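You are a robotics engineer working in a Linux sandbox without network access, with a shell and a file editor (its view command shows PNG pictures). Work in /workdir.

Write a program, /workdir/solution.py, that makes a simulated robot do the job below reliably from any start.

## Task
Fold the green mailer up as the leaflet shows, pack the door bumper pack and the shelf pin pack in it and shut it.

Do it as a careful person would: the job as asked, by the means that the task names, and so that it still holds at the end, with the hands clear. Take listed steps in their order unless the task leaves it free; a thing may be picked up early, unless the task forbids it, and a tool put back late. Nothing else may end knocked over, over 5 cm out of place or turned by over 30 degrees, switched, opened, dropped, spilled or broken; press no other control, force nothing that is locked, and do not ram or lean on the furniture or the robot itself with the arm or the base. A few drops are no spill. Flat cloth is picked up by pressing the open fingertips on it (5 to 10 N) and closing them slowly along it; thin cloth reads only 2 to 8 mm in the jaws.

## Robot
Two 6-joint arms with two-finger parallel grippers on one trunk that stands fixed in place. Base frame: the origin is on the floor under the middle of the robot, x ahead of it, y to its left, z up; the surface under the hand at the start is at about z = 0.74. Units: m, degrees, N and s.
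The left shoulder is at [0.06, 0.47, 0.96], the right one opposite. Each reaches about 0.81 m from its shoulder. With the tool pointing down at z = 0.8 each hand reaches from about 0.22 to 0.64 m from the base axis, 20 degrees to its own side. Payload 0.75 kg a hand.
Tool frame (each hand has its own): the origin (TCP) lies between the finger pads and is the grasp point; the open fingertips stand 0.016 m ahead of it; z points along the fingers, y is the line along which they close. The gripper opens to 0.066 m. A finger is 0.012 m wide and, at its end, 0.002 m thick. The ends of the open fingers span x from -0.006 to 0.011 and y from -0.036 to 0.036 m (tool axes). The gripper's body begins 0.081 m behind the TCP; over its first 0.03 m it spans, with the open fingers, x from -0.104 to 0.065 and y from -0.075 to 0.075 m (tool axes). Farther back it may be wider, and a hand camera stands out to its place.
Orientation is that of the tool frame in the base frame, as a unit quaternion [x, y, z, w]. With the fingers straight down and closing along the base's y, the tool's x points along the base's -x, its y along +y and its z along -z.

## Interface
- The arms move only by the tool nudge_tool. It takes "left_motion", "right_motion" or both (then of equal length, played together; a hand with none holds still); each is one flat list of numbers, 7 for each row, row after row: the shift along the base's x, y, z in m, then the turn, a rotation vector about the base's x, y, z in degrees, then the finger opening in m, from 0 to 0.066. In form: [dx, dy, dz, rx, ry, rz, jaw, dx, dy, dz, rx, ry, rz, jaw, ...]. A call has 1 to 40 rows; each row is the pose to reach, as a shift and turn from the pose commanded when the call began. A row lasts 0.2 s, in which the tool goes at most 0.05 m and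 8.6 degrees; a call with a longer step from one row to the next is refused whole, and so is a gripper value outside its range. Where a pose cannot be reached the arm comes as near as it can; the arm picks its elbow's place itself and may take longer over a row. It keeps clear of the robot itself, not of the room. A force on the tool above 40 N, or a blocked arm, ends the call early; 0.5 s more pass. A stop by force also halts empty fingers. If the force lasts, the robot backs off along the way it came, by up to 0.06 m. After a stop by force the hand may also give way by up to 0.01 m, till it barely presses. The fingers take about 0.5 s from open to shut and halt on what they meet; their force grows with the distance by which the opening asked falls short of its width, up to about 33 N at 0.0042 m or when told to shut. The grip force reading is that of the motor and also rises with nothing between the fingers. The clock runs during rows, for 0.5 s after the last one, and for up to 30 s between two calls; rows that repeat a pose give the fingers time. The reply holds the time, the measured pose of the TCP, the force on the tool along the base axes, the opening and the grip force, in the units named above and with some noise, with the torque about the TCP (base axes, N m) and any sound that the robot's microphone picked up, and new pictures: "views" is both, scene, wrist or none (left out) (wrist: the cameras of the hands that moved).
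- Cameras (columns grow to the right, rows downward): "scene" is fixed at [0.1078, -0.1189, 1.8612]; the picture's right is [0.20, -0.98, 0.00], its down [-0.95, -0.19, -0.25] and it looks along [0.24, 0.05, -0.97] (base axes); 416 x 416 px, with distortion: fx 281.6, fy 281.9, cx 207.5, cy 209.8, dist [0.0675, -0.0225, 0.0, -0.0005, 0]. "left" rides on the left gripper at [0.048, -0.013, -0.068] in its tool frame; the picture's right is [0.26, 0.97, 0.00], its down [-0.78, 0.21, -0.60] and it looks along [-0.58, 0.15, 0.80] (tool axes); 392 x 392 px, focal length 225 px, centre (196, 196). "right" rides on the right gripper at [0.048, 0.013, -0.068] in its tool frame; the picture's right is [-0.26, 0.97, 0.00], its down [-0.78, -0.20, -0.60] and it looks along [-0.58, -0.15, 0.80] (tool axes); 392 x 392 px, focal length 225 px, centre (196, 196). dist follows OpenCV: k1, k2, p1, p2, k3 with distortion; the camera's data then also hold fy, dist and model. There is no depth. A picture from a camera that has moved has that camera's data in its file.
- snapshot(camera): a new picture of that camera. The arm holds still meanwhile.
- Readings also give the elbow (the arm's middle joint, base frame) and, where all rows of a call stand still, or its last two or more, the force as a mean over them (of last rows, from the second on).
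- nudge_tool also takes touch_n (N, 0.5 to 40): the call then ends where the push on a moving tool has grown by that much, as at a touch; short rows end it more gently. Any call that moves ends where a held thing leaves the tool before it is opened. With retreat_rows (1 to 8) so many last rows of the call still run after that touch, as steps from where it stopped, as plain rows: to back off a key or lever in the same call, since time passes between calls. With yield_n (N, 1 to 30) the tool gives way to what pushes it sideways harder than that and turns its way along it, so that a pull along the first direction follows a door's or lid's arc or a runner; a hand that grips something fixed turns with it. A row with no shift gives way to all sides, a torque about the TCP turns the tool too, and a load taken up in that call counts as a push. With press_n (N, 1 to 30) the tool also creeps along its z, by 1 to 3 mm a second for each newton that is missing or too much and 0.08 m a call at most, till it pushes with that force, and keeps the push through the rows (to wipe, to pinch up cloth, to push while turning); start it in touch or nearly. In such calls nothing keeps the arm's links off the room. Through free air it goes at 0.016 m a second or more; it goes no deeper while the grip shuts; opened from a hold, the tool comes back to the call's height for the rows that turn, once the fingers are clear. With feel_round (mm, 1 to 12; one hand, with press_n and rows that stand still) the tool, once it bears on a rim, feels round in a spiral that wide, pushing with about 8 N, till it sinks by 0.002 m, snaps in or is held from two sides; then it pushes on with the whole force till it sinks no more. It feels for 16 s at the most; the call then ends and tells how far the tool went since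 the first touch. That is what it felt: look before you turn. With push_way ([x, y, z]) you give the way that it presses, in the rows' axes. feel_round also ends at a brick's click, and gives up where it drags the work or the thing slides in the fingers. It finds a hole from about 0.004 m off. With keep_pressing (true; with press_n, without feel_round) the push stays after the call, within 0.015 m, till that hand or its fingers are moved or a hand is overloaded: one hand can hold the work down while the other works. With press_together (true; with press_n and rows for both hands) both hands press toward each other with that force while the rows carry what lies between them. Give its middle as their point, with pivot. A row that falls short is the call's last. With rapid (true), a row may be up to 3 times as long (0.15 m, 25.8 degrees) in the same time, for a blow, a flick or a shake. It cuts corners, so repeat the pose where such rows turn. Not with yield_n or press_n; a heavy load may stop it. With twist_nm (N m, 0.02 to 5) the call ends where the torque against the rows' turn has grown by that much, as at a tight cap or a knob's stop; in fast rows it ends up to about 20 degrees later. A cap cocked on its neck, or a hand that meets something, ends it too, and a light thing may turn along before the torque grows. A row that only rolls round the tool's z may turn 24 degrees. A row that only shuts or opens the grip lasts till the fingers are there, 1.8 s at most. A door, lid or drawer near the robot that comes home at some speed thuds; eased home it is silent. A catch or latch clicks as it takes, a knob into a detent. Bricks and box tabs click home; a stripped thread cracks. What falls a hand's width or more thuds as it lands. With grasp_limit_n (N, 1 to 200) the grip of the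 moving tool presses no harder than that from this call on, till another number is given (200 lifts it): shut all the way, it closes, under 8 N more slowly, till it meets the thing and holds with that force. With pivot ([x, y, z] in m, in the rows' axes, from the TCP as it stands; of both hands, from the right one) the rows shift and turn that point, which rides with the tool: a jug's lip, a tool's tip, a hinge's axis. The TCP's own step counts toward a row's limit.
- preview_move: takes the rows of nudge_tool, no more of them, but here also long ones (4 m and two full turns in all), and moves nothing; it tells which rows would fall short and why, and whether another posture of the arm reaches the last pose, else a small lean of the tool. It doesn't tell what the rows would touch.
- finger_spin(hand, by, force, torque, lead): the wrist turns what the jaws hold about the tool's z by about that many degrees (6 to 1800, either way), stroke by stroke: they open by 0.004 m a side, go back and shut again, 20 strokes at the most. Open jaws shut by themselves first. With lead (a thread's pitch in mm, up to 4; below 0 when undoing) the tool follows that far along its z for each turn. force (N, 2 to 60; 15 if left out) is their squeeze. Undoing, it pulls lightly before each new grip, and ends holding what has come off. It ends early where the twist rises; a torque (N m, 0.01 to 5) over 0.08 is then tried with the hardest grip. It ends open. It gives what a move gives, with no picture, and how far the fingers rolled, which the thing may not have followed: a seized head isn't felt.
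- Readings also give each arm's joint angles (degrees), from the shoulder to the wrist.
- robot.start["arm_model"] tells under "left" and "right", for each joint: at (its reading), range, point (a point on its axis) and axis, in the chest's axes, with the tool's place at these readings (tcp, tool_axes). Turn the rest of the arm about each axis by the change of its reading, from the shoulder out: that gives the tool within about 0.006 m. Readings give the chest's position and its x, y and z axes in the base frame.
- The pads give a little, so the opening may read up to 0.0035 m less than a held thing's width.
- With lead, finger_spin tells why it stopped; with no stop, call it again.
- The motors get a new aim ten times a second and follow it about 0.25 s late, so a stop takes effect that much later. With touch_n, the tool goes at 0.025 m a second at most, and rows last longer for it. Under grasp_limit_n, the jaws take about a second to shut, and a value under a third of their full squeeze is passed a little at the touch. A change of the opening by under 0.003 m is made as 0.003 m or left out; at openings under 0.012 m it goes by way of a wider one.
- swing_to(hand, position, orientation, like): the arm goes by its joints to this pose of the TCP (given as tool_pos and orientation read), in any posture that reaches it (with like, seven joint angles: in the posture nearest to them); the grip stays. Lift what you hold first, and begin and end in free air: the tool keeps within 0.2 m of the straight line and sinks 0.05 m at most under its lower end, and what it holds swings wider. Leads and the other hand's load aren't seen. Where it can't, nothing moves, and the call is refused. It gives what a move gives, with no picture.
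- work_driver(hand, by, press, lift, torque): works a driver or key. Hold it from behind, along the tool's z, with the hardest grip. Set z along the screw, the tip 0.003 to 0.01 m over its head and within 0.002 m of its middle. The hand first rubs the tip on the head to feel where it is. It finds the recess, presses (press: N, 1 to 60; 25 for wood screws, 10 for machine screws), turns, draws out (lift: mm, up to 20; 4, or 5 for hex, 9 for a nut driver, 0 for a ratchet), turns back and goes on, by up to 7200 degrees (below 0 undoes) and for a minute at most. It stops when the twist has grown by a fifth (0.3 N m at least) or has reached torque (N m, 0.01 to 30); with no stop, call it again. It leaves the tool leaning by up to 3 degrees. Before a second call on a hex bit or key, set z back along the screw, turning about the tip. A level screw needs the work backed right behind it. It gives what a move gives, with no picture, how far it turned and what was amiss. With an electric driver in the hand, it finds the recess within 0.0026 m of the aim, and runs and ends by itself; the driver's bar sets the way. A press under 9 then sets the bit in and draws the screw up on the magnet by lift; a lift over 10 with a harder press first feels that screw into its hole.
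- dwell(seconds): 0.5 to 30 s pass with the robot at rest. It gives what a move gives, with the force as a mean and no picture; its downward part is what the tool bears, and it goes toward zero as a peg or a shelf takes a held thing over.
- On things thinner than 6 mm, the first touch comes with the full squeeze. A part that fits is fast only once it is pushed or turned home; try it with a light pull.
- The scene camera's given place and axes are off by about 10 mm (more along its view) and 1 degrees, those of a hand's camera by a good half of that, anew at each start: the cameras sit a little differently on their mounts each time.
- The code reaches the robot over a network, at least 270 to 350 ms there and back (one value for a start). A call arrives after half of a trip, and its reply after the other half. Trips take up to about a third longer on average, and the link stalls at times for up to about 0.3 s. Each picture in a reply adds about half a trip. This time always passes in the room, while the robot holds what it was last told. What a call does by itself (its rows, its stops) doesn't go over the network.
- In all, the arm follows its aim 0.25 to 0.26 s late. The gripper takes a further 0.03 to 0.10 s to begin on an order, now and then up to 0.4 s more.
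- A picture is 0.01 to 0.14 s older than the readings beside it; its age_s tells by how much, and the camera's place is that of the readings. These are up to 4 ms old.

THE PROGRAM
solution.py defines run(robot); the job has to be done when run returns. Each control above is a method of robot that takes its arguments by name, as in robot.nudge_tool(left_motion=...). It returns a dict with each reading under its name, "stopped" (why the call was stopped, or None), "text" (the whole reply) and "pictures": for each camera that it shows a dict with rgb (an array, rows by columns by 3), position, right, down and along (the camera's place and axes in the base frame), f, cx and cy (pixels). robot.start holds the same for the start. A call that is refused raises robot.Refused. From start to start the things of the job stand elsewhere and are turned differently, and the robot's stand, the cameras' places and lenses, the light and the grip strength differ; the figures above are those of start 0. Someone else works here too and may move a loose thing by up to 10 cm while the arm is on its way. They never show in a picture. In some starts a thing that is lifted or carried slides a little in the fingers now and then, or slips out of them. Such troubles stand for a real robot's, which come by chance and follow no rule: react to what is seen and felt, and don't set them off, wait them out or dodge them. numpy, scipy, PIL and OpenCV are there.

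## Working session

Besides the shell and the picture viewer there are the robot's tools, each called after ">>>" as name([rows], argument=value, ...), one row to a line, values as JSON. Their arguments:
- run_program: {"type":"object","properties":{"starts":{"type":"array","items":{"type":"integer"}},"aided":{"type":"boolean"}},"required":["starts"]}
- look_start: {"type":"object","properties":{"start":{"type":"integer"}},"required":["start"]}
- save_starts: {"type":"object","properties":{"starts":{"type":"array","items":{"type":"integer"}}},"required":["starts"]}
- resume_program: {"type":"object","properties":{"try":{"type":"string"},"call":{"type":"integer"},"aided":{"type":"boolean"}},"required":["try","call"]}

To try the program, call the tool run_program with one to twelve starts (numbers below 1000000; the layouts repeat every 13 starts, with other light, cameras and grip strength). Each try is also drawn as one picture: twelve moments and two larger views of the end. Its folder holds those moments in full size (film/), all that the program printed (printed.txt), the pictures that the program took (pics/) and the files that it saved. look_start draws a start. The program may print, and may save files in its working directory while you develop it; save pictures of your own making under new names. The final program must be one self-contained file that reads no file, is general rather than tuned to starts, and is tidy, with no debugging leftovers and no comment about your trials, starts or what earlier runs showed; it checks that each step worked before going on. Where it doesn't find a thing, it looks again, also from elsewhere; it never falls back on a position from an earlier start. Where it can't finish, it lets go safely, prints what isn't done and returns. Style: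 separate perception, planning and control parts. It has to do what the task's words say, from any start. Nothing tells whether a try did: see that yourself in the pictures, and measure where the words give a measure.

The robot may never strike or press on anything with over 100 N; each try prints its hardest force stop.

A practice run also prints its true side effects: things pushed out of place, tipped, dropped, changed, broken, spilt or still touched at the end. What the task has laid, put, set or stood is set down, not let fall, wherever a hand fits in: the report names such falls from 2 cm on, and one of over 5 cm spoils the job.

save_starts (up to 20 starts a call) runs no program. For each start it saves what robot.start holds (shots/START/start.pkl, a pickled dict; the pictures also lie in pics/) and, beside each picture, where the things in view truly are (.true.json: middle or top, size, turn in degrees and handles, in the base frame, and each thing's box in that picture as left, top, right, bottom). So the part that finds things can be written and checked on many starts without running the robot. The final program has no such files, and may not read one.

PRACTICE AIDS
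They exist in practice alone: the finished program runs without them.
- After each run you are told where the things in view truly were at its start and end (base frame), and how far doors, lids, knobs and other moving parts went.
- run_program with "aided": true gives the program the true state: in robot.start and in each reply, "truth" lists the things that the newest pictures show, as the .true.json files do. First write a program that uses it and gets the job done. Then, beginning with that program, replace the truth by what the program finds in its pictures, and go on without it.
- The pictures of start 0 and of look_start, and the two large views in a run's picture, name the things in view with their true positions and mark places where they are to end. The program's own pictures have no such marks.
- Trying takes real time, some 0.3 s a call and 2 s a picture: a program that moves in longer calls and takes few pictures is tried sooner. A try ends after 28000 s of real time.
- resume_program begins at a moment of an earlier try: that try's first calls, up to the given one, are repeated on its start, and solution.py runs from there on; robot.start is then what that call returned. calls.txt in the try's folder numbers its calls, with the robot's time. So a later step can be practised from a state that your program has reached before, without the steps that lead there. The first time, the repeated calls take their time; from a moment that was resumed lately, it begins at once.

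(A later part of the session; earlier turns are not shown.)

```bash
cd /workdir; cat src/a_head.py src/b_arm.py src/c_mailer.py
```

```text
"""Folds the green mailer, packs the two packs in it and shuts it.

Lengths are in mm, angles of card and tool in degrees, joint angles in radians.
The parts: geometry, perception, planning, control, and the job itself.
"""
from itertools import product

import cv2
import numpy as np
from scipy.ndimage import map_coordinates
from scipy.optimize import least_squares
from scipy.spatial.transform import Rotation

HANDS = ('left', 'right')
SIDE = {'left': -1.0, 'right': 1.0}
OTHER = {'left': 'right', 'right': 'left'}
TABLE = 740.0
X, Y, Z = np.eye(3)


class Trouble(Exception):
    """A step did not go as planned."""


# ======================================================================= geometry

def sind(angle):
    return np.sin(np.radians(angle))


def cosd(angle):
    return np.cos(np.radians(angle))


def wrap(angle, period=360.0):
    return (angle + period / 2) % period - period / 2


def unit(vector):
    vector = np.asarray(vector, float)
    return vector / np.linalg.norm(vector, axis=-1, keepdims=True)


def turn(vector):
    """Rotation matrix of a rotation vector in radians."""
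    angle = float(np.sqrt(np.dot(vector, vector)))
    if angle < 1e-12:
        return np.eye(3)
    x, y, z = np.asarray(vector) / angle
    cross = np.array([[0, -z, y], [z, 0, -x], [-y, x, 0]])
    return np.eye(3) + np.sin(angle) * cross + (1 - np.cos(angle)) * cross @ cross


def about(axis, angle):
    return turn(np.radians(angle) * np.asarray(axis, float))


def turn_between(start, end):
    """Rotation vector (radians, base axes) that takes one orientation to the other."""
    return Rotation.from_matrix(end @ start.T).as_rotvec()


def tool_axes(along, camera_side):
    """Tool orientation with the fingers along one direction and the camera toward another."""
    z = unit(along)
    x = unit(camera_side - z * np.dot(camera_side, z))
    return np.c_[x, np.cross(z, x), z]


SHOULDER = {'left': np.array([60.0, 470.0, 960.0]), 'right': np.array([60.0, -470.0, 960.0])}
UPPER_ARM, FOREARM, WRIST_TO_TCP, TCP_TO_TIP = np.array([60.0, 0.0, 300.0]), 300.0, 199.4, 16.0
JOINT_LOW = np.radians([-170, -100, 6, -165, 8, -170])
JOINT_HIGH = np.radians([170, 67, 172, 165, 120, 170])
OPEN = 66.0


def arm_links(hand, q):
    """Joint axes, elbow, wrist and tool orientation at these joint angles."""
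    side = SIDE[hand]
    axes = turn(side * q[0] * Z) @ turn(q[1] * Y)
    pitch = axes[:, 1]
    elbow = SHOULDER[hand] + axes @ UPPER_ARM
    axes = axes @ turn(q[2] * Y)
    forearm = axes[:, 2]
    axes = axes @ turn(side * q[3] * Z) @ turn(q[4] * Y)
    joints = np.array([side * Z, pitch, pitch, side * forearm, axes[:, 1], side * axes[:, 2]])
    return joints, elbow, elbow + FOREARM * forearm, axes @ turn(side * q[5] * Z)


def forward(hand, q):
    """Place of the TCP and orientation of the tool."""
    _, _, wrist, axes = arm_links(hand, q)
    return wrist + WRIST_TO_TCP * axes[:, 2], axes


def inverse(hand, tcp, axes, near=None):
    """Joint angles for a TCP pose (wrist bent forward, or nearest to `near`); None if too far."""
    side = SIDE[hand]
    wrist = tcp - WRIST_TO_TCP * axes[:, 2] - SHOULDER[hand]
    upper, crank = np.linalg.norm(UPPER_ARM), np.arctan2(UPPER_ARM[0], UPPER_ARM[2])
    cosine = (wrist @ wrist - upper ** 2 - FOREARM ** 2) / (2 * upper * FOREARM)
    if abs(cosine) >= 1:
        return None
    waist, bend = np.arctan2(wrist[1], wrist[0]), np.arccos(cosine)
    lift = (np.arctan2(np.hypot(*wrist[:2]), wrist[2]) - crank
            - np.arctan2(FOREARM * np.sin(bend), upper + FOREARM * cosine))
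    rest = (turn(waist * Z) @ turn((lift + bend + crank) * Y)).T @ axes
    choices = [np.array([side * waist, lift, bend + crank,
                         side * np.arctan2(way * rest[1, 2], way * rest[0, 2]),
                         way * np.arccos(np.clip(rest[2, 2], -1, 1)),
                         side * np.arctan2(way * rest[2, 1], -way * rest[2, 0])]) for way in (1, -1)]
    return choices[0] if near is None else min(choices, key=lambda q: np.abs(q - near).sum())


def jacobian(hand, q, point):
    """Motion of a point on the tool (3 rows) and turn of the tool (3 rows) by each joint."""
    joints, elbow, wrist, _ = arm_links(hand, q)
    pivots = np.array([SHOULDER[hand], SHOULDER[hand], elbow, wrist, wrist, wrist])
    return np.c_[np.cross(joints, point - pivots), joints].T


def weight_sag(hand, q):
    """How far the arm's own weight turns each soft joint."""
    joints, elbow, wrist, axes = arm_links(hand, q)
    upper, fore, along, across = (-np.cross(joints, lever)[:, 2] for lever in (
        (elbow - SHOULDER[hand]) / 1000, (wrist - elbow) / 1000, axes[:, 2], axes[:, 0]))
    return np.radians([0, 3.9 * upper[1] + fore[1] + 0.42 * along[1], 1.7 * fore[2] + 0.03 * along[2],
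                       0.48 * along[3], 0.53 * along[4], -0.28 * across[5]])


def read_joints(reply, hand):
    """Joint angles of a reply, refined by the finer reading of the tool's place."""
    q = np.radians(np.delete(reply[hand + '_joint angles'], 2))
    tcp = 1000 * np.array(reply[hand + '_tool_pos'])
    slope = jacobian(hand, q, tcp)[:3]
    return q + slope.T @ np.linalg.solve(slope @ slope.T + 2e3 * np.eye(3), tcp - forward(hand, q)[0])


class Calibration:
    """How one arm and its camera truly stand, against what the readings say."""

    def __init__(self, hand, values=None):
        self.hand = hand
        self.values = np.zeros(15) if values is None else values
        self.joints, self.base = np.radians(self.values[:6]), self.values[6:9]
        self.mount, self.tilt = self.values[9:12], np.radians(self.values[12:])

    def tip(self, q):
        """True place of the point between the fingertips, and true tool orientation."""
        tcp, axes = forward(self.hand, q + self.joints)
        return tcp + self.base + TCP_TO_TIP * axes[:, 2], axes

    def joints_for(self, tip, axes):
        """Joint readings at which the fingertips truly stand so; None if out of reach."""
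        q = inverse(self.hand, tip - TCP_TO_TIP * axes[:, 2] - self.base, axes)
        if q is None or (q - self.joints < JOINT_LOW).any() or (q - self.joints > JOINT_HIGH).any():
            return None
        return q - self.joints


CARD = 3.0


class Panel:
    """A panel of the blank: it hangs on `parent` at `crease` mm from the blank's middle, toward `out`.

    Its outline is given as (distance from the crease, place along the crease).
    """

    def __init__(self, parent, out, crease, outline):
        self.parent, self.out, self.crease = parent, out, crease
        self.along = Y if out[0] else X
        self.outline = np.array(outline, float)
        self.width = np.ptp(self.outline[self.outline[:, 0] == self.outline[:, 0].min(), 1])
        self.flat = (crease + self.outline[:, :1]) * out + self.outline[:, 1:] * self.along

    def cut_sides(self, panels):
        """The sides of the outline that are cut edges rather than creases, as pairs of corner numbers."""
        creases = [p for p in panels.values() if p.parent and self in (p, panels[p.parent])]
        sides = [(i - 1, i) for i in range(len(self.flat))]
        return np.array([side for side in sides if not any(
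            np.abs(self.flat[list(side)] @ p.out - p.crease).max() < 1 for p in creases)], int).reshape(-1, 2)


def mirrored(half):
    return half + [(out, -along) for out, along in half[::-1]]


def blank():
    panels = {
        'base': Panel(None, Y, 0.0, mirrored([(-64, 103.2), (64, 103.2)])),
        'front': Panel('base', -Y, 64.0, mirrored([(0, 100), (62.6, 100), (62.6, 10), (55.5, 7), (52.6, 0.1)])),
        'back': Panel('base', Y, 64.0, mirrored([(0, 100), (62.8, 100)])),
        'lid': Panel('back', Y, 126.8, mirrored([(0, 92), (125.1, 92)])),
        'tuck': Panel('lid', Y, 251.9, mirrored([(0, 87), (37, 87), (45, 84.7), (53, 77.5), (55.8, 68)]))}
    ear = [(0, 67.9), (57.6, 67.9), (60.4, 71), (60.4, 109), (35.1, 122.6), (0, 124.9)]
    wing = [(0, 130), (11, 132), (18, 136), (28, 144.5), (38, 156.5), (54.3, 181), (54.3, 225.5), (0, 244.6)]
    for hand in HANDS:
        out = SIDE[hand] * X
        panels.update({
            hand + ' front ear': Panel('front', out, 99.9, [(a, -b) for a, b in ear]),
            hand + ' back ear': Panel('back', out, 99.9, ear),
            hand + ' outer': Panel('base', out, 103.2, mirrored([(0, 65.3), (63.2, 65.3)])),
            hand + ' top': Panel(hand + ' outer', out, 166.4, mirrored([(0, 61.2), (6.7, 61.2)])),
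            hand + ' inner': Panel(hand + ' top', out, 173.1, mirrored([(0, 61.2), (60.9, 58)])),
            hand + ' wing': Panel('lid', out, 92.0, wing)})
    return panels


PANELS = blank()
CREASES = tuple(PANELS)[1:]
CUT_SIDES = {name: panel.cut_sides(PANELS) for name, panel in PANELS.items()}
SLOTS = [np.array([(95, 21, 0), (99.3, 21, 0), (99.3, 47.5, 0), (95, 47.5, 0)]) * (u, v, 0)
         for u in (-1, 1) for v in (-1, 1)]


class Frame:
    """Where a panel is: its crease, the ways out from and along the crease, its inner face's normal."""

    def __init__(self, origin, out, along, normal):
        self.origin, self.out, self.along, self.normal = origin, out, along, normal

    def way(self, out=0.0, along=0.0, normal=0.0):
        return out * self.out + along * self.along + normal * self.normal

    def at(self, out=0.0, along=0.0, normal=0.0):
        return self.origin + self.way(out, along, normal)

    def bent(self, angle):
        """The same frame, folded about its crease by so much more."""
        return Frame(self.origin, self.way(cosd(angle), 0, sind(angle)), self.along,
                     self.way(-sind(angle), 0, cosd(angle)))


class Mailer:
    """The mailer's place on the table and the angle of each crease (0 is flat)."""

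    def __init__(self, x, y, yaw, angles=None):
        self.x, self.y, self.yaw = x, y, yaw
        self.angles = dict.fromkeys(CREASES, 0.0)
        self.angles.update(angles or {})
        self.right, self.back, _ = about(Z, yaw).T
        self.poses = {'base': (np.c_[self.right, self.back, Z], self.at(up=CARD / 2))}

    def __getitem__(self, crease):
        return self.angles[crease]

    def folded(self, angles):
        return Mailer(self.x, self.y, self.yaw, {**self.angles, **angles})

    def placed(self, x, y, yaw):
        return Mailer(x, y, yaw, self.angles)

    def way(self, right=0.0, back=0.0, up=0.0):
        return right * self.right + back * self.back + up * Z

    def at(self, right=0.0, back=0.0, up=0.0):
        """A point given from the middle of the base and the table's top."""
        return np.array([self.x, self.y, TABLE]) + self.way(right, back, up)

    def pose(self, name):
        """Rotation and shift that take a panel from the flat blank's axes to its place."""
        if name not in self.poses:
            panel = PANELS[name]
            axes, shift = self.pose(panel.parent)
            bent = axes @ about([panel.out[1], -panel.out[0], 0], self.angles[name])
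            self.poses[name] = bent, shift + (axes - bent) @ panel.out * panel.crease
        return self.poses[name]

    def frame(self, name, angle=None):
        """A panel's frame, as it stands or with its own crease at the given angle."""
        panel, (axes, shift) = PANELS[name], self.pose(name)
        frame = Frame(shift + axes @ panel.out * panel.crease, axes @ panel.out, axes @ panel.along, axes[:, 2])
        return frame if angle is None else frame.bent(angle - self.angles[name])

    def corners(self, name):
        axes, shift = self.pose(name)
        return PANELS[name].flat @ axes.T + shift


class Pack:
    """One of the two packs, lying flat."""

    SIZES = {'door bumper pack': np.array([90.0, 50.0, 18.0]), 'shelf pin pack': np.array([75.0, 45.0, 18.0])}

    def __init__(self, name, x, y, yaw, floor=TABLE):
        self.name, self.size, self.foot, self.yaw = name, self.SIZES[name], np.array([x, y, floor]), yaw

    def corners(self):
        unit_box = np.array([(x, y, z) for x in (-0.5, 0.5) for y in (-0.5, 0.5) for z in (0, 1)])
        return (unit_box * self.size) @ about(Z, self.yaw).T + self.foot
```

```bash
cd /workdir; cat src/e_plan.py
```

```text
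# ======================================================================= planning

class Goal:
    """A point on a hand's way. What is left out stays as it was; `push` is the force to exert."""

    def __init__(self, tip=None, axes=None, jaw=None, push=None):
        self.tip, self.axes, self.jaw, self.push = tip, axes, jaw, push

    def shifted(self, shift):
        return Goal(self.tip + shift, self.axes, self.jaw, self.push)


WALL_PLACE, BOX_PLACE = (412.0, 85.0, -78.0), (350.0, 0.0, -90.0)
PACK_OF = {'left': 'shelf pin pack', 'right': 'door bumper pack'}
PARKING = {'left': (340.0, 450.0), 'right': (360.0, -375.0)}
DOWN = tool_axes(-Z, -X)
SURVEY = {
    'left': [(66, 4, 122, -52, 51, -31), (57, 6, 117, 15, 40, 42), (42, 5, 126, 72, 27, 18), (11, 21, 144, 114, 77, 1),
             (19, 49, 65, 65, 75, 110), (26, 50, 64, 48, 108, -18), (29, 55, 43, 18, 108, -58)],
    'right': [(81, 19, 113, -80, 61, -35), (31, 47, 65, 70, 72, 93), (24, 30, 113, 104, 61, 58), (53, 0, 126, 75, 24, 37),
              (54, 19, 116, 49, 27, 16), (35, 52, 64, 57, 90, 21), (38, 54, 35, 13, 107, -68)]}
SCOOP_LEAN, SCOOP_FORCE, STIFFNESS = 22.0, 13.0, 0.035
CRANK = [(0, 0, 45, 0), (20, 3, 35, 5), (45, 5, 10, 12), (65, 0, -5, 15), (80, -15, -5, 18), (95, -30, -5, 20),
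         (110, -42, 0, 22), (125, -54, 0, 24), (142, -66, 0, 25)]


def between(stages, count):
    """Rows of numbers that run evenly through the stages, `count` rows to each."""
    stages = np.array(stages, float)
    return [a + share * (b - a) for a, b in zip(stages, stages[1:]) for share in np.arange(1, count + 1) / count]


def leaning(toward, lean, camera_side):
    """Fingers down, with the wrist leaning that way."""
    return tool_axes(-Z * cosd(lean) - toward * sind(lean), camera_side)


def by_finger(point, axes, jaw, side, push=None):
    """The goal that puts the tip of the finger on that side at the point."""
    return Goal(point - jaw / 2 * axes[:, 1] * np.sign(axes[:, 1] @ side), axes, jaw, push)


def outward(hand):
    return -SIDE[hand] * Y


def viewing(hand, target, toward, distance, camera_side=-X):
    """The open hand's camera looks at the target from that direction, past the fingertips."""
    ray = unit([-0.31, -0.08 * SIDE[hand], 0.95])
    axes = tool_axes(-toward, camera_side) @ tool_axes(ray, X).T
    return Goal(target + distance * unit(toward) - axes @ [48, 13 * SIDE[hand], -84], axes, OPEN, 0 * Z)


def overview(mailer, hand):
    return viewing(hand, mailer.at(45 * SIDE[hand], 0, 30), Z + 0.42 * outward(hand) - 0.25 * X, 360)


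def drag_route(mailer, place):
    """Places of the mailer on its way: sideways first, so that the lid stays away from the table's back."""
    stages = [(mailer.x, mailer.y, place[2] + wrap(mailer.yaw - place[2])), (min(mailer.x, place[0]), *place[1:]), place]
    if np.hypot(mailer.x - place[0], mailer.y - place[1]) < 40:
        del stages[1]
    return [mailer] + [mailer.placed(*stage) for stage in between(stages, 6)]


def drag_way(route, hand, camera_side):
    """Shut fingers ride on the flat outer side wall, where they stay best within reach."""
    spots = [[mailer.at(120 * SIDE[hand], back, CARD) for mailer in route] for back in (0, 15, -15, 30, -30, 45, -45)]
    best = min(spots, key=lambda way: max(45, *(abs(spot[0] - 365) for spot in way)))
    return [Goal(spot, leaning(outward(hand), 22, camera_side), 0) for spot in best]


def pack_grasps(pack, hand):
    """Both ways to take a pack by its long sides, the easier one first."""
    long_side = about(Z, pack.yaw) @ X
    long_side = long_side * np.sign(long_side @ (0.6 * outward(hand) - X) + 1e-9)
    return [Goal(pack.foot + 4 * Z, tool_axes(-Z, way * long_side), OPEN) for way in (1, -1)]


def holding(mailer, right, back, lean_right, lean_back, camera):
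    """Shut fingers on the base; the camera is turned by that angle from the right toward the back."""
    return Goal(mailer.at(right, back, CARD), tool_axes(-mailer.way(lean_right, lean_back, 1),
                                                        mailer.way(cosd(camera), sind(camera))), 0)


def crease_moment(name, angle):
    """What it takes, in N mm, to bend a fresh crease so far."""
    return STIFFNESS * PANELS[name].width * np.sign(angle) * min(abs(angle), 0.43 * abs(angle) + 7)


class Scoop:
    """Works a flap that lies on the table with the pad of the open hand's outer finger."""

    def __init__(self, mailer, name, along, camera_side, roll=0.0):
        self.name, self.flap, self.along = name, mailer.frame(name, 0), along
        self.length = PANELS[name].outline[:, 0].max()
        self.axes = about(self.flap.out, roll) @ leaning(self.flap.out, SCOOP_LEAN, camera_side)

    def at(self, angle, beyond=0.0, off=-0.7, push=None):
        """The fingertip so far beyond the edge of the flap at that angle."""
        point = self.flap.bent(angle).at(self.length + beyond, self.along, off)
        return by_finger(point, self.axes, OPEN, self.flap.out, push)

    def bending(self, angle, beyond, off, inward=0.0):
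        """The same, with the force that bends the flap so far and a push toward its crease."""
        force = crease_moment(self.name, angle) / (self.length + min(beyond, 0))
        return self.at(angle, beyond, off, self.flap.bent(angle).way(-inward, 0, force))

    def engage(self):
        """Slides over the table up to the edge, and presses against it."""
        return [self.at(0, -2, push=-SCOOP_FORCE * self.flap.out - 5 * Z), Goal()]

    def lift(self, top=48):
        """Friction carries the edge up; the finger goes ever deeper, so that the push never lapses."""
        way = [self.bending(angle, -2 - min(angle, 30) / 6, -0.7, SCOOP_FORCE) for angle in np.r_[0, 3, 6:top + 1:6]]
        return way + [Goal()] * 3 + [self.at(top, 0, push=0 * Z), self.at(top - 8, 14), self.hover()]

    def hover(self):
        return self.at(0, 14, 22)

    def under(self, top):
        """Under the raised edge and on round the crease, pressing down as the flap allows."""
        return [self.at(0, 8, 2), self.at(0, -8, 2)] + [
            self.bending(angle, -13, -2, np.interp(angle, [50, 80, 130, 160], [0, 3, 3, 0])) for angle in np.r_[10:top:6, top]]


def wing_pinch(mailer, hand, back, lid, wing, tilt, depth=22.0, off=0.0, jaw=None, push=None):
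    """Fingers on a lid wing, pointing at its crease, with the mailer folded so."""
    frame = mailer.folded({'back': back, 'lid': lid, hand + ' wing': wing}).frame(hand + ' wing')
    return Goal(frame.at(depth, 198, off), tool_axes(frame.way(-cosd(tilt), -sind(tilt)), -frame.along), jaw, push)


def crank(mailer, hand, back, lid, wing, tilt):
    """The pinch on the wing, with the force that bends both creases and one that holds the base down."""
    force = (crease_moment('back', back) - crease_moment('lid', lid)) / PANELS['back'].outline[:, 0].max()
    push = mailer.frame('back', back).way(-np.interp(back, [30, 65, 85, 110, 140], [0, 5, 14, 14, 8]), 0, force)
    return wing_pinch(mailer, hand, back, lid, wing, tilt, push=push)


def wing_entry(mailer, hand):
    """One finger slides under the raised wing of the flat lid; then the hand shuts on it."""
    flat, pinch = mailer.frame(hand + ' wing', 0), wing_pinch(mailer, hand, *CRANK[0])
    way = [by_finger(flat.at(out, 198, up), pinch.axes, OPEN, flat.out) for out, up in ((72, 16), (66, 2.5), (28, 3.5))]
    return way + [wing_pinch(mailer, hand, *CRANK[0], off=max(jaw / 2 - 3, 0), jaw=jaw) for jaw in (60, 48, 36, 24, 12, 0, 0, 0)]


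def ear_push(mailer, hand, name, angle, radius=47.0, clear=5.0):
    """Shut fingers from above at the outer face of an ear that is folded so far."""
    flat, ear = mailer.frame(name, 0), mailer.frame(name, angle)
    height = 104 * np.sign(PANELS[name].outline[0, 1])
    return Goal(ear.at(radius, height, -clear), tool_axes(-mailer.way(0.35 * SIDE[hand], 0, 1), -mailer.back), 0)


def side_folded(mailer, hand, outer, over):
    """The mailer with one outer side wall up so far and its inner wall turned `over` from it."""
    return mailer.folded({hand + ' outer': outer, hand + ' top': over / 2, hand + ' inner': over / 2})


def straddle(mailer, hand, outer, over, radius, lean, jaw=None):
    """One fingertip on the inner side wall's outer face; the other, unless `jaw` is given, on the outer wall's."""
    point = side_folded(mailer, hand, outer, over).frame(hand + ' inner').at(radius, 0, -CARD / 2)
    wall = mailer.frame(hand + ' outer', 0)
    if jaw is None:
        jaw = (CARD / 2 - (point - wall.origin) @ wall.out) / cosd(lean)
    return by_finger(point, leaning(wall.out, lean, -mailer.back), jaw, -wall.out)
```

```bash
cd /workdir; cat src/f_ctl.py src/g_job.py
```

```text
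# ======================================================================= control

class Servo:
    """Aims one soft arm: learns its joints' friction, its sag and the offset of its command."""

    GIVE = np.radians([0.3, 0.15, 0.18, 0.8, 0.8, 1.0]) / 1000

    def __init__(self, hand, reply):
        self.hand, self.calibration = hand, Calibration(hand)
        self.model = np.r_[np.radians([0.17, 0.72, 0.43, 0.25, 0.2, 0.2]), np.ones(6), np.zeros(6)]
        self.doubt = np.diag(np.r_[np.radians([0.05, 0.15, 0.1, 0.08, 0.05, 0.05]), np.full(6, 0.2),
                                   np.zeros(6)] ** 2)
        self.jaw = OPEN
        self.read(reply)
        self.restart()

    def read(self, reply):
        self.q = read_joints(reply, self.hand)
        self.force = np.array(reply[self.hand + '_wrist_force'])
        self.opening = 1000 * reply[self.hand + '_opening']

    def restart(self):
        """Starts afresh from the readings, with the command known only roughly."""
        self.aim, self.way, self.push = self.q, np.zeros(6), np.zeros(3)
        self.command = forward(self.hand, self.q - weight_sag(self.hand, self.q))
        self.model[12:] = self.doubt[12:] = self.doubt[:, 12:] = 0
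        self.doubt[12:, 12:] = np.diag(np.r_[8, 8, 10, np.radians([1.5] * 3)] ** 2)

    def now(self):
        return self.calibration.tip(self.q)

    def aimed(self):
        return self.calibration.tip(self.aim)

    def miss(self):
        return self.now()[0] - self.aimed()[0]

    def _drift(self, q, way):
        """Linear map from the model to how far the joints come to rest off their command."""
        tcp, axes = forward(self.hand, q)
        slope = jacobian(self.hand, q, tcp)
        slope[3:] = axes.T @ slope[3:]
        return np.c_[-np.diag(way), np.diag(weight_sag(self.hand, q)), np.linalg.inv(slope)]

    def row(self, q, way, push):
        """The command that brings the joints to q, moving that way and pushing so."""
        tcp, axes = forward(self.hand, q)
        load = self.GIVE * (push @ jacobian(self.hand, q, tcp + TCP_TO_TIP * axes[:, 2])[:3])
        tcp, axes = forward(self.hand, q + load - self._drift(q, way)[:, :12] @ self.model[:12])
        return tcp - self.model[12:15], axes @ turn(-self.model[15:]), load

    def rows(self, path):
        """Commands for a path of (joints, jaw, push), with each joint's friction made up for."""
        way, rows = self.way, []
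        last = self.aim + self.row(self.aim, way, self.push)[2]
        for q, jaw, push in path:
            strain = q + self.row(q, way, push)[2]
            moves = np.abs(strain - last) > np.radians(0.04)
            way, last = np.where(moves, np.sign(strain - last), way), np.where(moves, strain, last)
            rows.append((self.row(q, way, push)[:2], q, way, jaw, push))
        return rows

    def at_ease(self):
        """A row that stays in place with nothing added for friction, so that the arm does not creep on."""
        return self.row(self.aim, np.zeros(6), self.push)[:2], self.aim, np.zeros(6), self.jaw, self.push

    def learn(self, before):
        """Kalman update after a move through free air."""
        travel = np.abs(self.q - before)
        self.doubt[12:, 12:] += np.diag(np.r_[[1.0] * 3, np.radians([0.3] * 3)] ** 2) * min(travel.sum(), 1)
        slope = self._drift(self.q, self.way)
        noise = np.radians([0.11, 0.12, 0.15, 0.3, 0.15, 0.3]) + self.model[:6] * (travel < np.radians(0.08))
        gain = self.doubt @ slope.T @ np.linalg.inv(slope @ self.doubt @ slope.T + np.diag(noise ** 2))
        self.model = self.model + gain @ (self.q - self.aim)
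        self.doubt = self.doubt - gain @ slope @ self.doubt
        self.aim = self.q


class Hands:
    """Moves both hands along ways of goals."""

    def __init__(self, robot):
        self.robot, self.reply = robot, robot.start
        self.servo = {hand: Servo(hand, robot.start) for hand in HANDS}

    def __getitem__(self, hand):
        return self.servo[hand]

    def path(self, hand, goals, step, by_joints):
        """Cuts a way into rows of (joints, jaw, push)."""
        servo = self.servo[hand]
        (tip, axes), q, jaw, push, path = servo.aimed(), servo.aim, servo.jaw, servo.push, []
        for goal in goals:
            end = tip if goal.tip is None else goal.tip
            end_axes = axes if goal.axes is None else goal.axes
            end_push = push if goal.push is None else np.asarray(goal.push, float)
            jaw = jaw if goal.jaw is None else goal.jaw
            end_q, spin = servo.calibration.joints_for(end, end_axes), turn_between(axes, end_axes)
            if end_q is None:
                raise Trouble('the %s hand cannot reach %s' % (hand, np.round(end)))
            swing = np.abs(end_q - q) @ [1, 1, 1, 0.5, 1, 0.5] if by_joints else np.linalg.norm(spin)
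            count = max(1, int(np.ceil(max(np.linalg.norm(end - tip) / step, np.degrees(swing) / 5,
                                           np.linalg.norm(end_push - push) / 4) - 1e-6)))
            for share in np.arange(1, count + 1) / count:
                between = q + share * (end_q - q) if by_joints else servo.calibration.joints_for(
                    tip + share * (end - tip), turn(share * spin) @ axes)
                if between is None:
                    raise Trouble('the %s hand cannot get to %s' % (hand, np.round(end)))
                path.append((between, jaw, push + share * (end_push - push)))
            tip, axes, q, push = end, end_axes, end_q, end_push
        return path

    def move(self, ways, step=5.0, free=False, by_joints=False, **options):
        """Plays the ways (hand: goals). Moves through free air end gently and are learnt from."""
        paths = {hand: self.path(hand, goals, step, by_joints) for hand, goals in ways.items()}
        before = {hand: self.servo[hand].q for hand in paths}
        for hand, path in paths.items():
            if free:
                start, (end, jaw, push) = path[-2][0] if len(path) > 1 else self.servo[hand].aim, path[-1]
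                path[-1:] = [(end + share * (start - end), jaw, push) for share in (0.45, 0.15, 0)]
        rows = {hand: self.servo[hand].rows(path) for hand, path in paths.items()}
        length = max(map(len, rows.values()))
        for first in range(0, length, 40):
            last = min(first + 40, length)
            self._play({hand: [part[min(i, len(part) - 1)] for i in range(first, last)]
                        for hand, part in rows.items()}, options if last == length else {})
        for hand in paths if free else ():
            self.servo[hand].learn(before[hand])
        return self.reply

    def reachable(self, hand, goals):
        return all(self.servo[hand].calibration.joints_for(goal.tip, goal.axes) is not None for goal in goals)

    def travel(self, goals):
        """By the joints, through free air, to one goal for each hand."""
        self.move({hand: [goal] for hand, goal in goals.items()}, 30, free=True, by_joints=True)

    def withdraw(self, hands, way=60 * Z, **options):
        """Stops pushing and backs off."""
        self.move({hand: [Goal(push=0 * Z), Goal(self.servo[hand].aimed()[0] + way)] for hand in hands}, 20,
                  free=True, **options)

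    def approach(self, goals, above=100.0, gap=6.0):
        """Comes down to just over the goals."""
        self.travel({hand: goal.shifted(above * Z) for hand, goal in goals.items()})
        for height, step in ((gap + 18, 25), (gap, 7)):
            self.move({hand: [goal.shifted(height * Z)] for hand, goal in goals.items()}, step, free=True)

    def press(self, goals, force, above=100.0):
        self.approach(goals, above)
        self.move({hand: [goal, Goal(push=-force * Z)] for hand, goal in goals.items()}, 4)
        self._play({hand: [self.servo[hand].at_ease()] for hand in goals}, {})

    def dwell(self, seconds):
        self.reply = self.robot.dwell(seconds=seconds)
        for servo in self.servo.values():
            servo.read(self.reply)

    def view(self, hand):
        return View(self.robot.snapshot(camera=hand)['pictures'][hand], hand, self.servo[hand].q)

    def calibrations(self):
        return {hand: servo.calibration for hand, servo in self.servo.items()}

    def _play(self, rows, options):
        motions = {}
        for hand, part in rows.items():
            tcp, axes = self.servo[hand].command
            motions[hand + '_motion'] = [float(value) for (end, end_axes), _, _, jaw, _ in part for value in np.r_[
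                (end - tcp) / 1000, np.degrees(turn_between(axes, end_axes)), jaw / 1000]]
        self.reply = self.robot.nudge_tool(**motions, **options)
        for hand, part in rows.items():
            servo = self.servo[hand]
            servo.command, servo.aim, servo.way, servo.jaw, servo.push = part[-1]
        for servo in self.servo.values():
            servo.read(self.reply)
        if self.reply['stopped'] or 'out of reach' in self.reply['text']:
            for servo in self.servo.values():
                servo.restart()
            raise Trouble('the move was cut short: %s' % (self.reply['stopped'] or 'out of reach'))


# ======================================================================= the job

class Job:
    def __init__(self, robot):
        self.hands, self.mailer, self.packs = Hands(robot), None, {}

    def steps(self):
        return [('find the mailer', self.survey), ('clear the packs away', self.park_packs),
                ('bring the blank within reach', self.place_blank), ('take the lid', self.pinch_wing), ('fold the back wall', self.back_wall),
                ('fold the front wall', self.front_wall)]

    # ------------------------------------------------------------------- looking

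    def views_from(self, goals):
        self.hands.travel(goals)
        return [self.hands.view(hand) for hand in goals]

    def survey(self):
        """Looks at the flat blank from many sides, which also tells how arms and cameras truly stand."""
        hands = self.hands
        views = self.views_from({hand: Goal(np.array([340, 40, 990]) + 240 * outward(hand), DOWN, OPEN) for hand in HANDS})
        for poses in zip(*(SURVEY[hand] for hand in HANDS)):
            views += self.views_from({hand: Goal(*hands[hand].calibration.tip(np.radians(q))) for hand, q in zip(HANDS, poses)})
        rough = find_blank(views, hands.calibrations())
        if rough is None:
            raise Trouble('the mailer is not to be seen')
        calibrations, self.mailer, self.scatter, _ = calibrate(views[2:], rough)
        for hand in HANDS:
            hands[hand].calibration = calibrations[hand]
        self.packs = {name: find_pack(name, views, calibrations) for name in Pack.SIZES}

    def look(self, *unknown, drift=4.0):
        """Both hands go up and see how the mailer lies."""
        views = self.views_from({hand: overview(self.mailer, hand) for hand in HANDS})
        self.mailer, _ = track(views, self.hands.calibrations(), self.mailer, unknown, drift)

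    def glance(self, hand, *unknown):
        """A look with that hand's camera from where it is."""
        self.mailer, _ = track([self.hands.view(hand)], self.hands.calibrations(), self.mailer, unknown)

    def seek_pack(self, hand):
        """Looks closely at the hand's pack; where it is not at its last place, searches that side of the table."""
        name = PACK_OF[hand]
        last = [self.packs[name].foot] if self.packs[name] else []
        for spot in last + [np.array([x, 0, TABLE]) + y * outward(hand) for y in (330, 460, 180) for x in (350, 520)]:
            pack = None
            for distance in (300,) * (not last or spot is not last[0]) + (210,):
                toward = Z + 0.25 * unit((SHOULDER[hand] - spot) * (1, 1, 0))
                pack = find_pack(name, self.views_from({hand: viewing(hand, spot, toward, distance)}), self.hands.calibrations())
                if pack is None:
                    break
                spot = pack.foot
            if pack:
                self.packs[name] = pack
                return pack
        raise Trouble('the %s is not to be seen' % name)

    # ------------------------------------------------------------------- the packs

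    def pick_up(self, hand):
        """Takes the hand's pack by its long sides."""
        hands = self.hands
        for _ in range(4):
            pack = self.seek_pack(hand)
            grasp = next((goal for goal in pack_grasps(pack, hand) if hands.reachable(hand, [goal])), None)
            if grasp is None:
                raise Trouble('the %s is out of reach' % pack.name)
            hands.approach({hand: grasp}, 70, 18)
            hands.move({hand: [grasp]}, 6, free=True)
            hands.move({hand: [Goal(jaw=0)] + [Goal()] * 5}, grasp_limit_n=10)
            if abs(hands[hand].opening - pack.size[1] + 1) < 4:
                return grasp
            hands.move({hand: [Goal(jaw=OPEN), Goal(), Goal()]})
            hands.withdraw([hand], 90 * Z)
        raise Trouble('the %s cannot be taken' % PACK_OF[hand])

    def park_packs(self):
        hands = self.hands
        self.look()
        for hand in HANDS:
            name, place = PACK_OF[hand], np.r_[PARKING[hand], TABLE]
            pack = self.packs[name] or self.seek_pack(hand)
            if ((pack.corners() - place) @ outward(hand)).min() > -65:
                continue
            grasp = self.pick_up(hand)
            hands.move({hand: [Goal(grasp.tip + 12 * Z), Goal(place + 16 * Z, DOWN)]}, 15)
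            hands.move({hand: [Goal(place + 4 * Z), Goal(), Goal(jaw=OPEN), Goal(), Goal()]}, 5)
            hands.withdraw([hand], 120 * Z, grasp_limit_n=200)
            self.packs[name] = Pack(name, *PARKING[hand], 0)

    # ------------------------------------------------------------------- folding

    def drag(self, place, camera_side):
        """Slides the mailer to that place under two fingertips."""
        hands = self.hands
        for _ in range(4):
            mailer = self.mailer
            if np.hypot(mailer.x - place[0], mailer.y - place[1]) < 9 and abs(wrap(mailer.yaw - place[2])) < 3:
                return
            ways = {hand: drag_way(drag_route(mailer, place), hand, camera_side) for hand in HANDS}
            hands.press({hand: way[0] for hand, way in ways.items()}, 8)
            hands.move(ways, 15)
            hands.move({hand: [way[-1].shifted(-hands[hand].miss() * (1, 1, 0))] for hand, way in ways.items()})
            hands.withdraw(HANDS, 100 * Z)
            self.mailer = mailer.placed(*place)
            self.look(drift=20)
        raise Trouble('the mailer does not slide into place')

    def place_blank(self):
        self.look()
        self.drag(WALL_PLACE, -X)

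    def raise_edge(self, hand, scoop_on, edge, *unknown):
        """Lifts a flat flap by its edge till it stays up far enough for a finger to get under it."""
        hands = self.hands
        hands.approach({hand: scoop_on(self.mailer).hover()}, 80, 0)
        self.glance(hand)
        for _ in range(5):
            if self.mailer.corners(edge)[:, 2].max() > TABLE + 13:
                return
            scoop = scoop_on(self.mailer)
            hands.move({hand: [scoop.at(0, 3, 5)]}, 7, free=True)
            hands.move({hand: [scoop.at(0, 3), Goal(push=-3 * Z), Goal()]}, 2)
            hands.move({hand: scoop.engage()}, 1.5)
            self.note('wound', hand)
            hands.move({hand: scoop.lift()[:-3]}, 9)
            self.note('lifted', hand)
            hands.move({hand: scoop.lift()[-3:]}, 9, free=True)
            self.glance(hand, *unknown)
        raise Trouble('the %s flap does not come up' % edge)

    def pinch_wing(self):
        hands = self.hands
        hands.press({'right': holding(self.mailer, 0, 45, 0.45, -0.5, 58)}, 28)
        self.raise_edge('left', lambda mailer: Scoop(mailer, 'left wing', 200, -mailer.back),
                        'left wing', {'left wing': range(0, 40, 5)})
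        hands.withdraw(['right'], 15 * Z)
        hands.press({'right': holding(self.mailer, -25, -30, 0.45, -0.45, 58)}, 28, 25)
        self.glance('left')
        entry = wing_entry(self.mailer, 'left')
        hands.move({'left': entry[:1]}, 10, free=True)
        hands.move({'left': entry[1:]}, 6)
        self.note('pinched', 'left')

    def back_wall(self):
        hands, mailer = self.hands, self.mailer
        for last, stage in zip(CRANK, CRANK[1:]):
            hands.move({'left': [crank(mailer, 'left', *row) for row in between([last, stage], 5)]}, 8)
            self.note(stage, 'left', ('left', 'right'))
        hands.dwell(5)
        self.note('held', 'left', ('left', 'right'))
        rest = (82, -35, 0, 20)
        hands.move({'left': [wing_pinch(mailer, 'left', *row, push=share * hands['left'].push)
                             for *row, share in between([(*CRANK[-1], 1), (*rest, 0)], 12)]}, 10)
        self.note('rest', 'left', ('left', 'right'))
        hands.move({'left': [Goal(jaw=40), Goal(), Goal(), wing_pinch(mailer, 'left', *rest, depth=85)]}, 15)
        hands.withdraw(['right'], 80 * Z - 40 * mailer.back)
        self.mailer = mailer.folded({'back': 82, 'lid': -35, 'left wing': 5})
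        self.look({'back': range(0, 130, 15), 'lid': range(-60, 30, 15)}, {'left wing': range(-10, 80, 15)})

    def front_wall(self):
        hands = self.hands
        hands.press({'left': holding(self.mailer, -25, 18, -0.6, -0.1, 90)}, 28)
        self.raise_edge('right', lambda mailer: Scoop(mailer, 'front', 40, -mailer.right), 'front', {'front': range(0, 40, 5)})
        way = Scoop(self.mailer, 'front', 35, -self.mailer.right, 10).under(158)
        for i in range(0, len(way), 7):
            hands.move({'right': way[i:i + 7]}, 8)
            self.note('over', 'right')
        hands.dwell(5)
        self.note('held', 'right')
        hands.move({'right': [Goal(goal.tip, push=goal.push * i / 15) for i, goal in list(enumerate(way[-15:]))[::-1]]}, 12)
        self.note('back', 'right')
        hands.withdraw(HANDS, 70 * Z)
        self.mailer = self.mailer.folded({'front': 90})
        self.look({'front': range(0, 130, 10)})
```

```bash
cd /workdir; cat src/d_see.py
```

```text
# ======================================================================= perception

NOTHING, INSIDE, OUTSIDE = (0, 0), (255, 0), (255, 255)


def square(size):
    return np.ones((size, size), np.uint8)


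class Camera:
    """A pinhole camera: its place, its axes (right, down, along) as columns, and its lens."""

    def __init__(self, place, axes, focal, centre):
        self.place, self.axes, self.focal, self.centre = place, axes, focal, centre

    def moved(self, pivot, rotation, shift):
        return Camera(pivot + rotation @ (self.place - pivot) + shift, rotation @ self.axes, self.focal, self.centre)

    def pixels(self, points):
        """Picture coordinates, counted from the picture's corner."""
        local = (points - self.place) @ self.axes
        return local[..., :2] / np.maximum(local[..., 2:], 1.0) * self.focal + self.centre

    def on_level(self, pixels, height):
        rays = np.c_[(pixels - self.centre) / self.focal, np.ones(len(pixels))] @ self.axes.T
        return self.place + rays * (height - self.place[2]) / np.minimum(rays[:, 2:], -1e-3)

    def fill(self, canvas, points, colour):
        """Paints the convex figure that these points span; what is too near is cut off."""
        depth = (points - self.place) @ self.axes[:, 2] - 10
        if depth.min() < 0:
            near, far = depth < 0, depth >= 0
            share = depth[far, None] / (depth[far, None] - depth[near])
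            cuts = points[far, None] + share[..., None] * (points[near] - points[far, None])
            points = np.r_[points[far], cuts.reshape(-1, 3)]
        if len(points) > 2:
            spots = self.pixels(points) * len(canvas) / (2 * self.centre[1]) - 0.5
            cv2.fillConvexPoly(canvas, cv2.convexHull(np.round(16 * spots).astype(np.int32)), colour, shift=4)


class View:
    """A picture of a hand's camera, sorted into card, packs and the robot's own dark parts."""

    def __init__(self, picture, hand, q):
        self.hand, self.q = hand, q
        axes = Rotation.from_matrix(np.c_[picture['right'], picture['down'], picture['along']]).as_matrix()
        self.as_read = Camera(1000 * np.array(picture['position']), axes, picture['f'],
                              np.array([picture['cx'], picture['cy']], float))
        red, green, blue = np.moveaxis(np.log(picture['rgb'].astype(np.float32) + 6), 2, 0)
        tint = green - np.maximum(red, blue)
        smooth, light = cv2.GaussianBlur(tint, (0, 0), 1.2), np.maximum(red, green)
        bright = light > np.percentile(light, 95) - 0.75
        card = np.percentile(np.r_[smooth[bright & (smooth > 0.15)], [0.25] * 200], 35)
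        table = np.median(np.r_[smooth[bright & (smooth < 0.05)], [-0.07] * 200])
        pale = np.percentile(np.r_[light[smooth > 0.15], [np.percentile(light, 95) - 0.3] * 200], 85)
        greenness = np.clip(((tint - table) / (card - table) - 0.2) / 0.6, 0, 1)
        darkness = np.clip((pale - light - 0.35) / 0.3, 0, 1) * greenness
        robot = ((light < pale - 0.3) & (smooth < 0.75 * card)).astype(np.uint8)
        self.clear = 1 - cv2.dilate(cv2.morphologyEx(robot, cv2.MORPH_OPEN, square(5)), square(7)).astype(np.float32)
        self.card = np.dstack([greenness, darkness]).astype(np.float32)
        warmth = cv2.GaussianBlur(np.minimum(red, green) - blue, (0, 0), 0.8)
        wood = np.median(np.r_[warmth[bright & (smooth < 0.05)], [0.2] * 200])
        self.packs = {'door bumper pack': (warmth < min(wood, 0.2) - 0.5) & (blue > green),
                      'shelf pin pack': (warmth > wood + 0.45) & (np.abs(red - green - 0.05 + table) < 0.2)}

    def camera(self, calibration):
        """The camera where it truly was."""
        (tcp, axes), (tip, true_axes) = forward(self.hand, self.q), calibration.tip(self.q)
        camera = self.as_read.moved(tcp, true_axes @ axes.T, tip - TCP_TO_TIP * true_axes[:, 2] - tcp)
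        return camera.moved(camera.place, turn(true_axes @ calibration.tilt), true_axes @ calibration.mount)


def far_to_near(corners, normals, eye):
    """An order of the panels in which none hides a later one."""
    middles = np.array([points.mean(0) for points in corners])
    toward = normals * np.sign(((eye - middles) * normals).sum(1))[:, None]
    heights = [points @ toward.T - (middles * toward).sum(1) for points in corners]
    lowest, highest = np.array([h.min(0) for h in heights]), np.array([h.max(0) for h in heights])
    hides, left, order = np.minimum(-lowest.T, highest), list(range(len(corners))), []
    while left:
        order.append(left.pop(int(np.maximum(hides[np.ix_(left, left)] - 1, 0).sum(1).argmin())))
    return order


def paint_mailer(canvas, camera, mailer):
    """Paints the mailer as the camera should see it."""
    names = list(PANELS)
    corners = [mailer.corners(name) for name in names]
    normals = np.array([mailer.pose(name)[0][:, 2] for name in names])
    for i in far_to_near(corners, normals, camera.place):
        name, points = names[i], corners[i]
        inside = (camera.place - points[0]) @ normals[i] > 0
        lift = normals[i] * (CARD if inside else -CARD) / 2
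        if len(CUT_SIDES[name]):
            rim = points[CUT_SIDES[name]]
            facing = np.cross(rim[:, 1] - rim[:, 0], normals[i])
            facing *= np.sign(((rim[:, 0] - points.mean(0)) * facing).sum(1))[:, None]
            for side in rim[((camera.place - rim[:, 0]) * facing).sum(1) > 0]:
                camera.fill(canvas, np.r_[side + lift, side - lift], NOTHING)
        camera.fill(canvas, points + lift, INSIDE if inside else OUTSIDE)
        for slot in SLOTS if name == 'base' else ():
            camera.fill(canvas, slot @ mailer.pose(name)[0].T + mailer.pose(name)[1] + lift, NOTHING)


class Match:
    """Compares what was seen in some pictures with paintings of a model that has a few numbers free."""

    def __init__(self, seen, weights, paint):
        self.seen, self.weights, self.paint = seen, weights, paint
        self.shrunk = {}

    def gap(self, values, shrink, blur):
        """Blurred difference between painting and pictures, at a `shrink`th of their size."""
        size = len(self.seen[0]) // shrink
        small = lambda image: cv2.resize(image, (size, size), interpolation=cv2.INTER_AREA)
        if shrink not in self.shrunk:
            self.shrunk[shrink] = [(small(s * w), small(w)) for s, w in zip(self.seen, self.weights)]
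        gaps = []
        for i, (seen, weight) in enumerate(self.shrunk[shrink]):
            canvas = np.zeros((3 * size, 3 * size, 2), np.uint8)
            self.paint(canvas, i, values)
            gaps.append(cv2.GaussianBlur(small(canvas) * weight / 255 - seen, (0, 0), blur).ravel())
        return np.concatenate(gaps) * shrink

    def cost(self, values):
        return float(np.abs(self.gap(values, 2, 0.8)).sum())

    def refine(self, values, steps, spread, stages=((4, 2.0), (2, 1.5), (2, 0.8), (1, 1.0))):
        """Gauss-Newton from coarse to fine. `steps` move an edge by a pixel or so; `spread` is how far each
        number may lie from its first value. Gives the numbers and how much the pictures tell about them."""
        first, values, prior = np.array(values, float), np.array(values, float), np.diag(np.asarray(spread) ** -2.0)
        for shrink, blur in stages:
            reach = np.asarray(steps) * shrink * blur
            slopes = np.array([self.gap(values + e, shrink, blur) - self.gap(values - e, shrink, blur)
                               for e in np.diag(reach)]) / (2 * reach[:, None]).astype(np.float32)
            told, gap = slopes @ slopes.T / 4, self.gap(values, shrink, blur)
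            for _ in range(6):
                change = -np.linalg.solve(told + prior, slopes @ gap / 4 + prior @ (values - first))
                change /= max(1, np.abs(change / reach).max() / 2.5)
                trial = self.gap(values + change, shrink, blur)
                if trial @ trial > gap @ gap:
                    break
                values, gap = values + change, trial
                if np.abs(change / reach).max() < 0.05:
                    break
        return values, told


def card_match(views, paint, outside=0.6):
    return Match([view.card for view in views],
                 [view.clear[..., None] * np.float32([1, outside]) for view in views], paint)


def find_blank(views, calibrations):
    """Rough place of the flat blank: slides and turns its outline over a plan of the table."""
    cell, corner, size = 6.0, np.array([-100.0, -600.0]), 200
    grid = np.dstack([*(corner[:, None, None] + cell * np.mgrid[:size, :size]), np.full((size, size), TABLE)])
    votes, count = np.zeros((size, size), np.float32), 0.5
    for view in views:
        camera = view.camera(calibrations[view.hand])
        spots = camera.pixels(grid).astype(np.float32)
        clear = cv2.remap(view.clear, spots, None, cv2.INTER_LINEAR)
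        votes, count = votes + clear * (2 * cv2.remap(view.card[..., 0], spots, None, cv2.INTER_LINEAR) - 1), count + clear
    best = []
    for yaw in range(-180, 180, 4):
        stencil, flat = np.zeros((111, 111), np.float32), Mailer(0, 0, yaw)
        for name in PANELS:
            cv2.fillConvexPoly(stencil, np.round(flat.corners(name)[:, 1::-1] / cell + 55).astype(np.int32), 1)
        score = cv2.filter2D(votes / count, -1, stencil, borderType=cv2.BORDER_CONSTANT) / stencil.sum()
        best.append((score.max(), *(corner + cell * np.array(np.unravel_index(score.argmax(), score.shape))), yaw))
    return Mailer(*max(best)[1:]) if max(best)[0] > 0.35 else None


def track(views, calibrations, mailer, unknown=(), drift=4.0):
    """Fits the mailer's place and its bent creases to the views. Each entry of `unknown` names creases that
    are first tried together over their whole range. Gives the mailer and the remaining doubt of each crease."""
    cameras, loose = [view.camera(calibrations[view.hand]) for view in views], [name for group in unknown for name in group]
    names = [name for name in CREASES if name in loose or mailer[name] != 0]
    model = lambda values: Mailer(*values[:3], dict(zip(names, values[3:])))
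    match = card_match(views, lambda canvas, i, values: paint_mailer(canvas, cameras[i], model(values)))
    numbers = lambda guess: np.r_[guess.x, guess.y, guess.yaw, [guess[name] for name in names]]
    steps = np.r_[1, 1, 0.4, [0.4 if name in ('back', 'lid') else 1 for name in names]]
    spread = np.r_[drift, drift, drift / 2, [20 if name in loose else 4 for name in names]]
    for stages in (((8, 2.0),) * (drift > 8) + ((4, 2.0), (4, 0.8)), ((4, 0.8), (2, 1.0), (1, 1.0))):
        for group in unknown:
            guesses = [mailer] + [mailer.folded(dict(zip(group, angles))) for angles in product(*group.values())]
            mailer = min(guesses, key=lambda guess: match.cost(numbers(guess)))
        values, told = match.refine(numbers(mailer), steps, spread, stages)
        mailer = model(values)
    doubt = np.sqrt(np.diag(np.linalg.inv(told + np.diag(spread ** -2.0))))
    return mailer, dict(zip(names, doubt[3:]))


def find_pack(name, views, calibrations, floor=TABLE):
    """The pack of that name as it lies on a level, from the views that show it best; None if none does."""
    found, (length, width, height) = [], Pack.SIZES[name]
    for view in views:
        mask = cv2.morphologyEx(view.packs[name].astype(np.uint8), cv2.MORPH_CLOSE, square(5))
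        blobs = cv2.findContours(cv2.morphologyEx(mask, cv2.MORPH_OPEN, square(3)), cv2.RETR_EXTERNAL,
                                 cv2.CHAIN_APPROX_SIMPLE)[0]
        if blobs:
            camera, blob = view.camera(calibrations[view.hand]), cv2.convexHull(max(blobs, key=cv2.contourArea))
            outline = camera.on_level(blob[:, 0] + 0.5, floor + height * 0.7)[:, :2].astype(np.float32)
            share = cv2.contourArea(outline) / (length * width)
            if 0.45 < share < 2.4 and cv2.contourArea(blob) > 150:
                seen = cv2.fillConvexPoly(np.zeros_like(view.card), blob, (1, 0))
                found.append((cv2.contourArea(blob) * min(share, 1) ** 3, cv2.minAreaRect(outline)[0], camera, seen,
                              np.maximum(view.clear, seen[..., 0])[..., None] * np.float32([1, 0])))
    if not found:
        return None
    _, middles, cameras, seen, weights = zip(*sorted(found, key=lambda item: -item[0])[:2])
    match = Match(seen, weights, lambda canvas, i, v: cameras[i].fill(canvas, Pack(name, *v, floor).corners(), INSIDE))
    start = min(((*middles[0], yaw) for yaw in range(0, 180, 12)), key=match.cost)
    return Pack(name, *match.refine(start, [1, 1, 2], [30, 30, 30])[0], floor)


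class Sighting:
    """The camera's pose against the flat blank in one view, and how well that view fixes it."""

    def __init__(self, view, calibration, mailer, rough):
        self.view, self.mailer, start = view, mailer, view.camera(calibration)
        green = np.argwhere(view.card[..., 0] * view.clear > 0.5)[::20, ::-1]
        self.pivot = np.median(start.on_level(np.r_[green, [start.centre]], TABLE), axis=0)
        placed = lambda values: start.moved(self.pivot, about(values[:3], 1), values[3:])
        match = card_match([view], lambda canvas, _, values: paint_mailer(canvas, placed(values), mailer), 0)
        stages = ((8, 2.0), (8, 1.0), (4, 1.5), (4, 0.8), (2, 1.0)) if rough else ((2, 1.0), (1, 1.0), (1, 0.8))
        values, told = match.refine(np.zeros(6), [1.2, 1.2, 0.5, 1, 1, 2.5], [3, 3, 6, 30, 30, 12], stages)
        self.camera, self.misfit = placed(values), match.cost(values) / max(len(green), 1)
        doubt = np.linalg.inv(told + 1e-4 * np.eye(6)) + np.diag([0.08, 0.08, 0.05, 0.3, 0.3, 0.3]) ** 2
        self.scale = np.linalg.cholesky(np.linalg.inv(doubt)).T

    def miss(self, calibration, mailer):
        """How far off this view is, in units of its doubt, with the arm so and the blank there."""
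        camera = self.view.camera(calibration).moved(
            mailer.at(), about(Z, self.mailer.yaw - mailer.yaw), self.mailer.at() - mailer.at())
        spin = turn_between(self.camera.axes, camera.axes)
        shift = camera.place - self.camera.moved(self.pivot, turn(spin), 0).place
        return self.scale @ np.r_[np.degrees(spin), shift]


def calibrate(views, mailer):
    """Finds the errors of both arms and cameras, and the flat blank's place, from many views of it."""
    spread = np.array([0.7, 0.5, 0.7, 2, 2, 2, 4, 4, 3, 3, 3, 3, 0.5, 0.5, 0.5])
    values = np.r_[np.zeros(30), mailer.x, mailer.y, mailer.yaw]
    unpack = lambda v: ({hand: Calibration(hand, v[15 * i:15 * i + 15]) for i, hand in enumerate(HANDS)},
                        Mailer(*v[30:]))
    for rough in (True, False):
        calibrations, mailer = unpack(values)
        sightings = [Sighting(view, calibrations[view.hand], mailer, rough) for view in views]

        def misses(v):
            arms, blank_now = unpack(v)
            return np.concatenate([s.miss(arms[s.view.hand], blank_now) for s in sightings] + [v[:30] / np.tile(spread, 2)])
        for loss in ('soft_l1', 'cauchy'):
            values = least_squares(misses, values, loss=loss, f_scale=2.0, max_nfev=25).x
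    scatter = np.linalg.norm(misses(values)[:-30].reshape(-1, 6), axis=1)
    return (*unpack(values), scatter, sightings)
```

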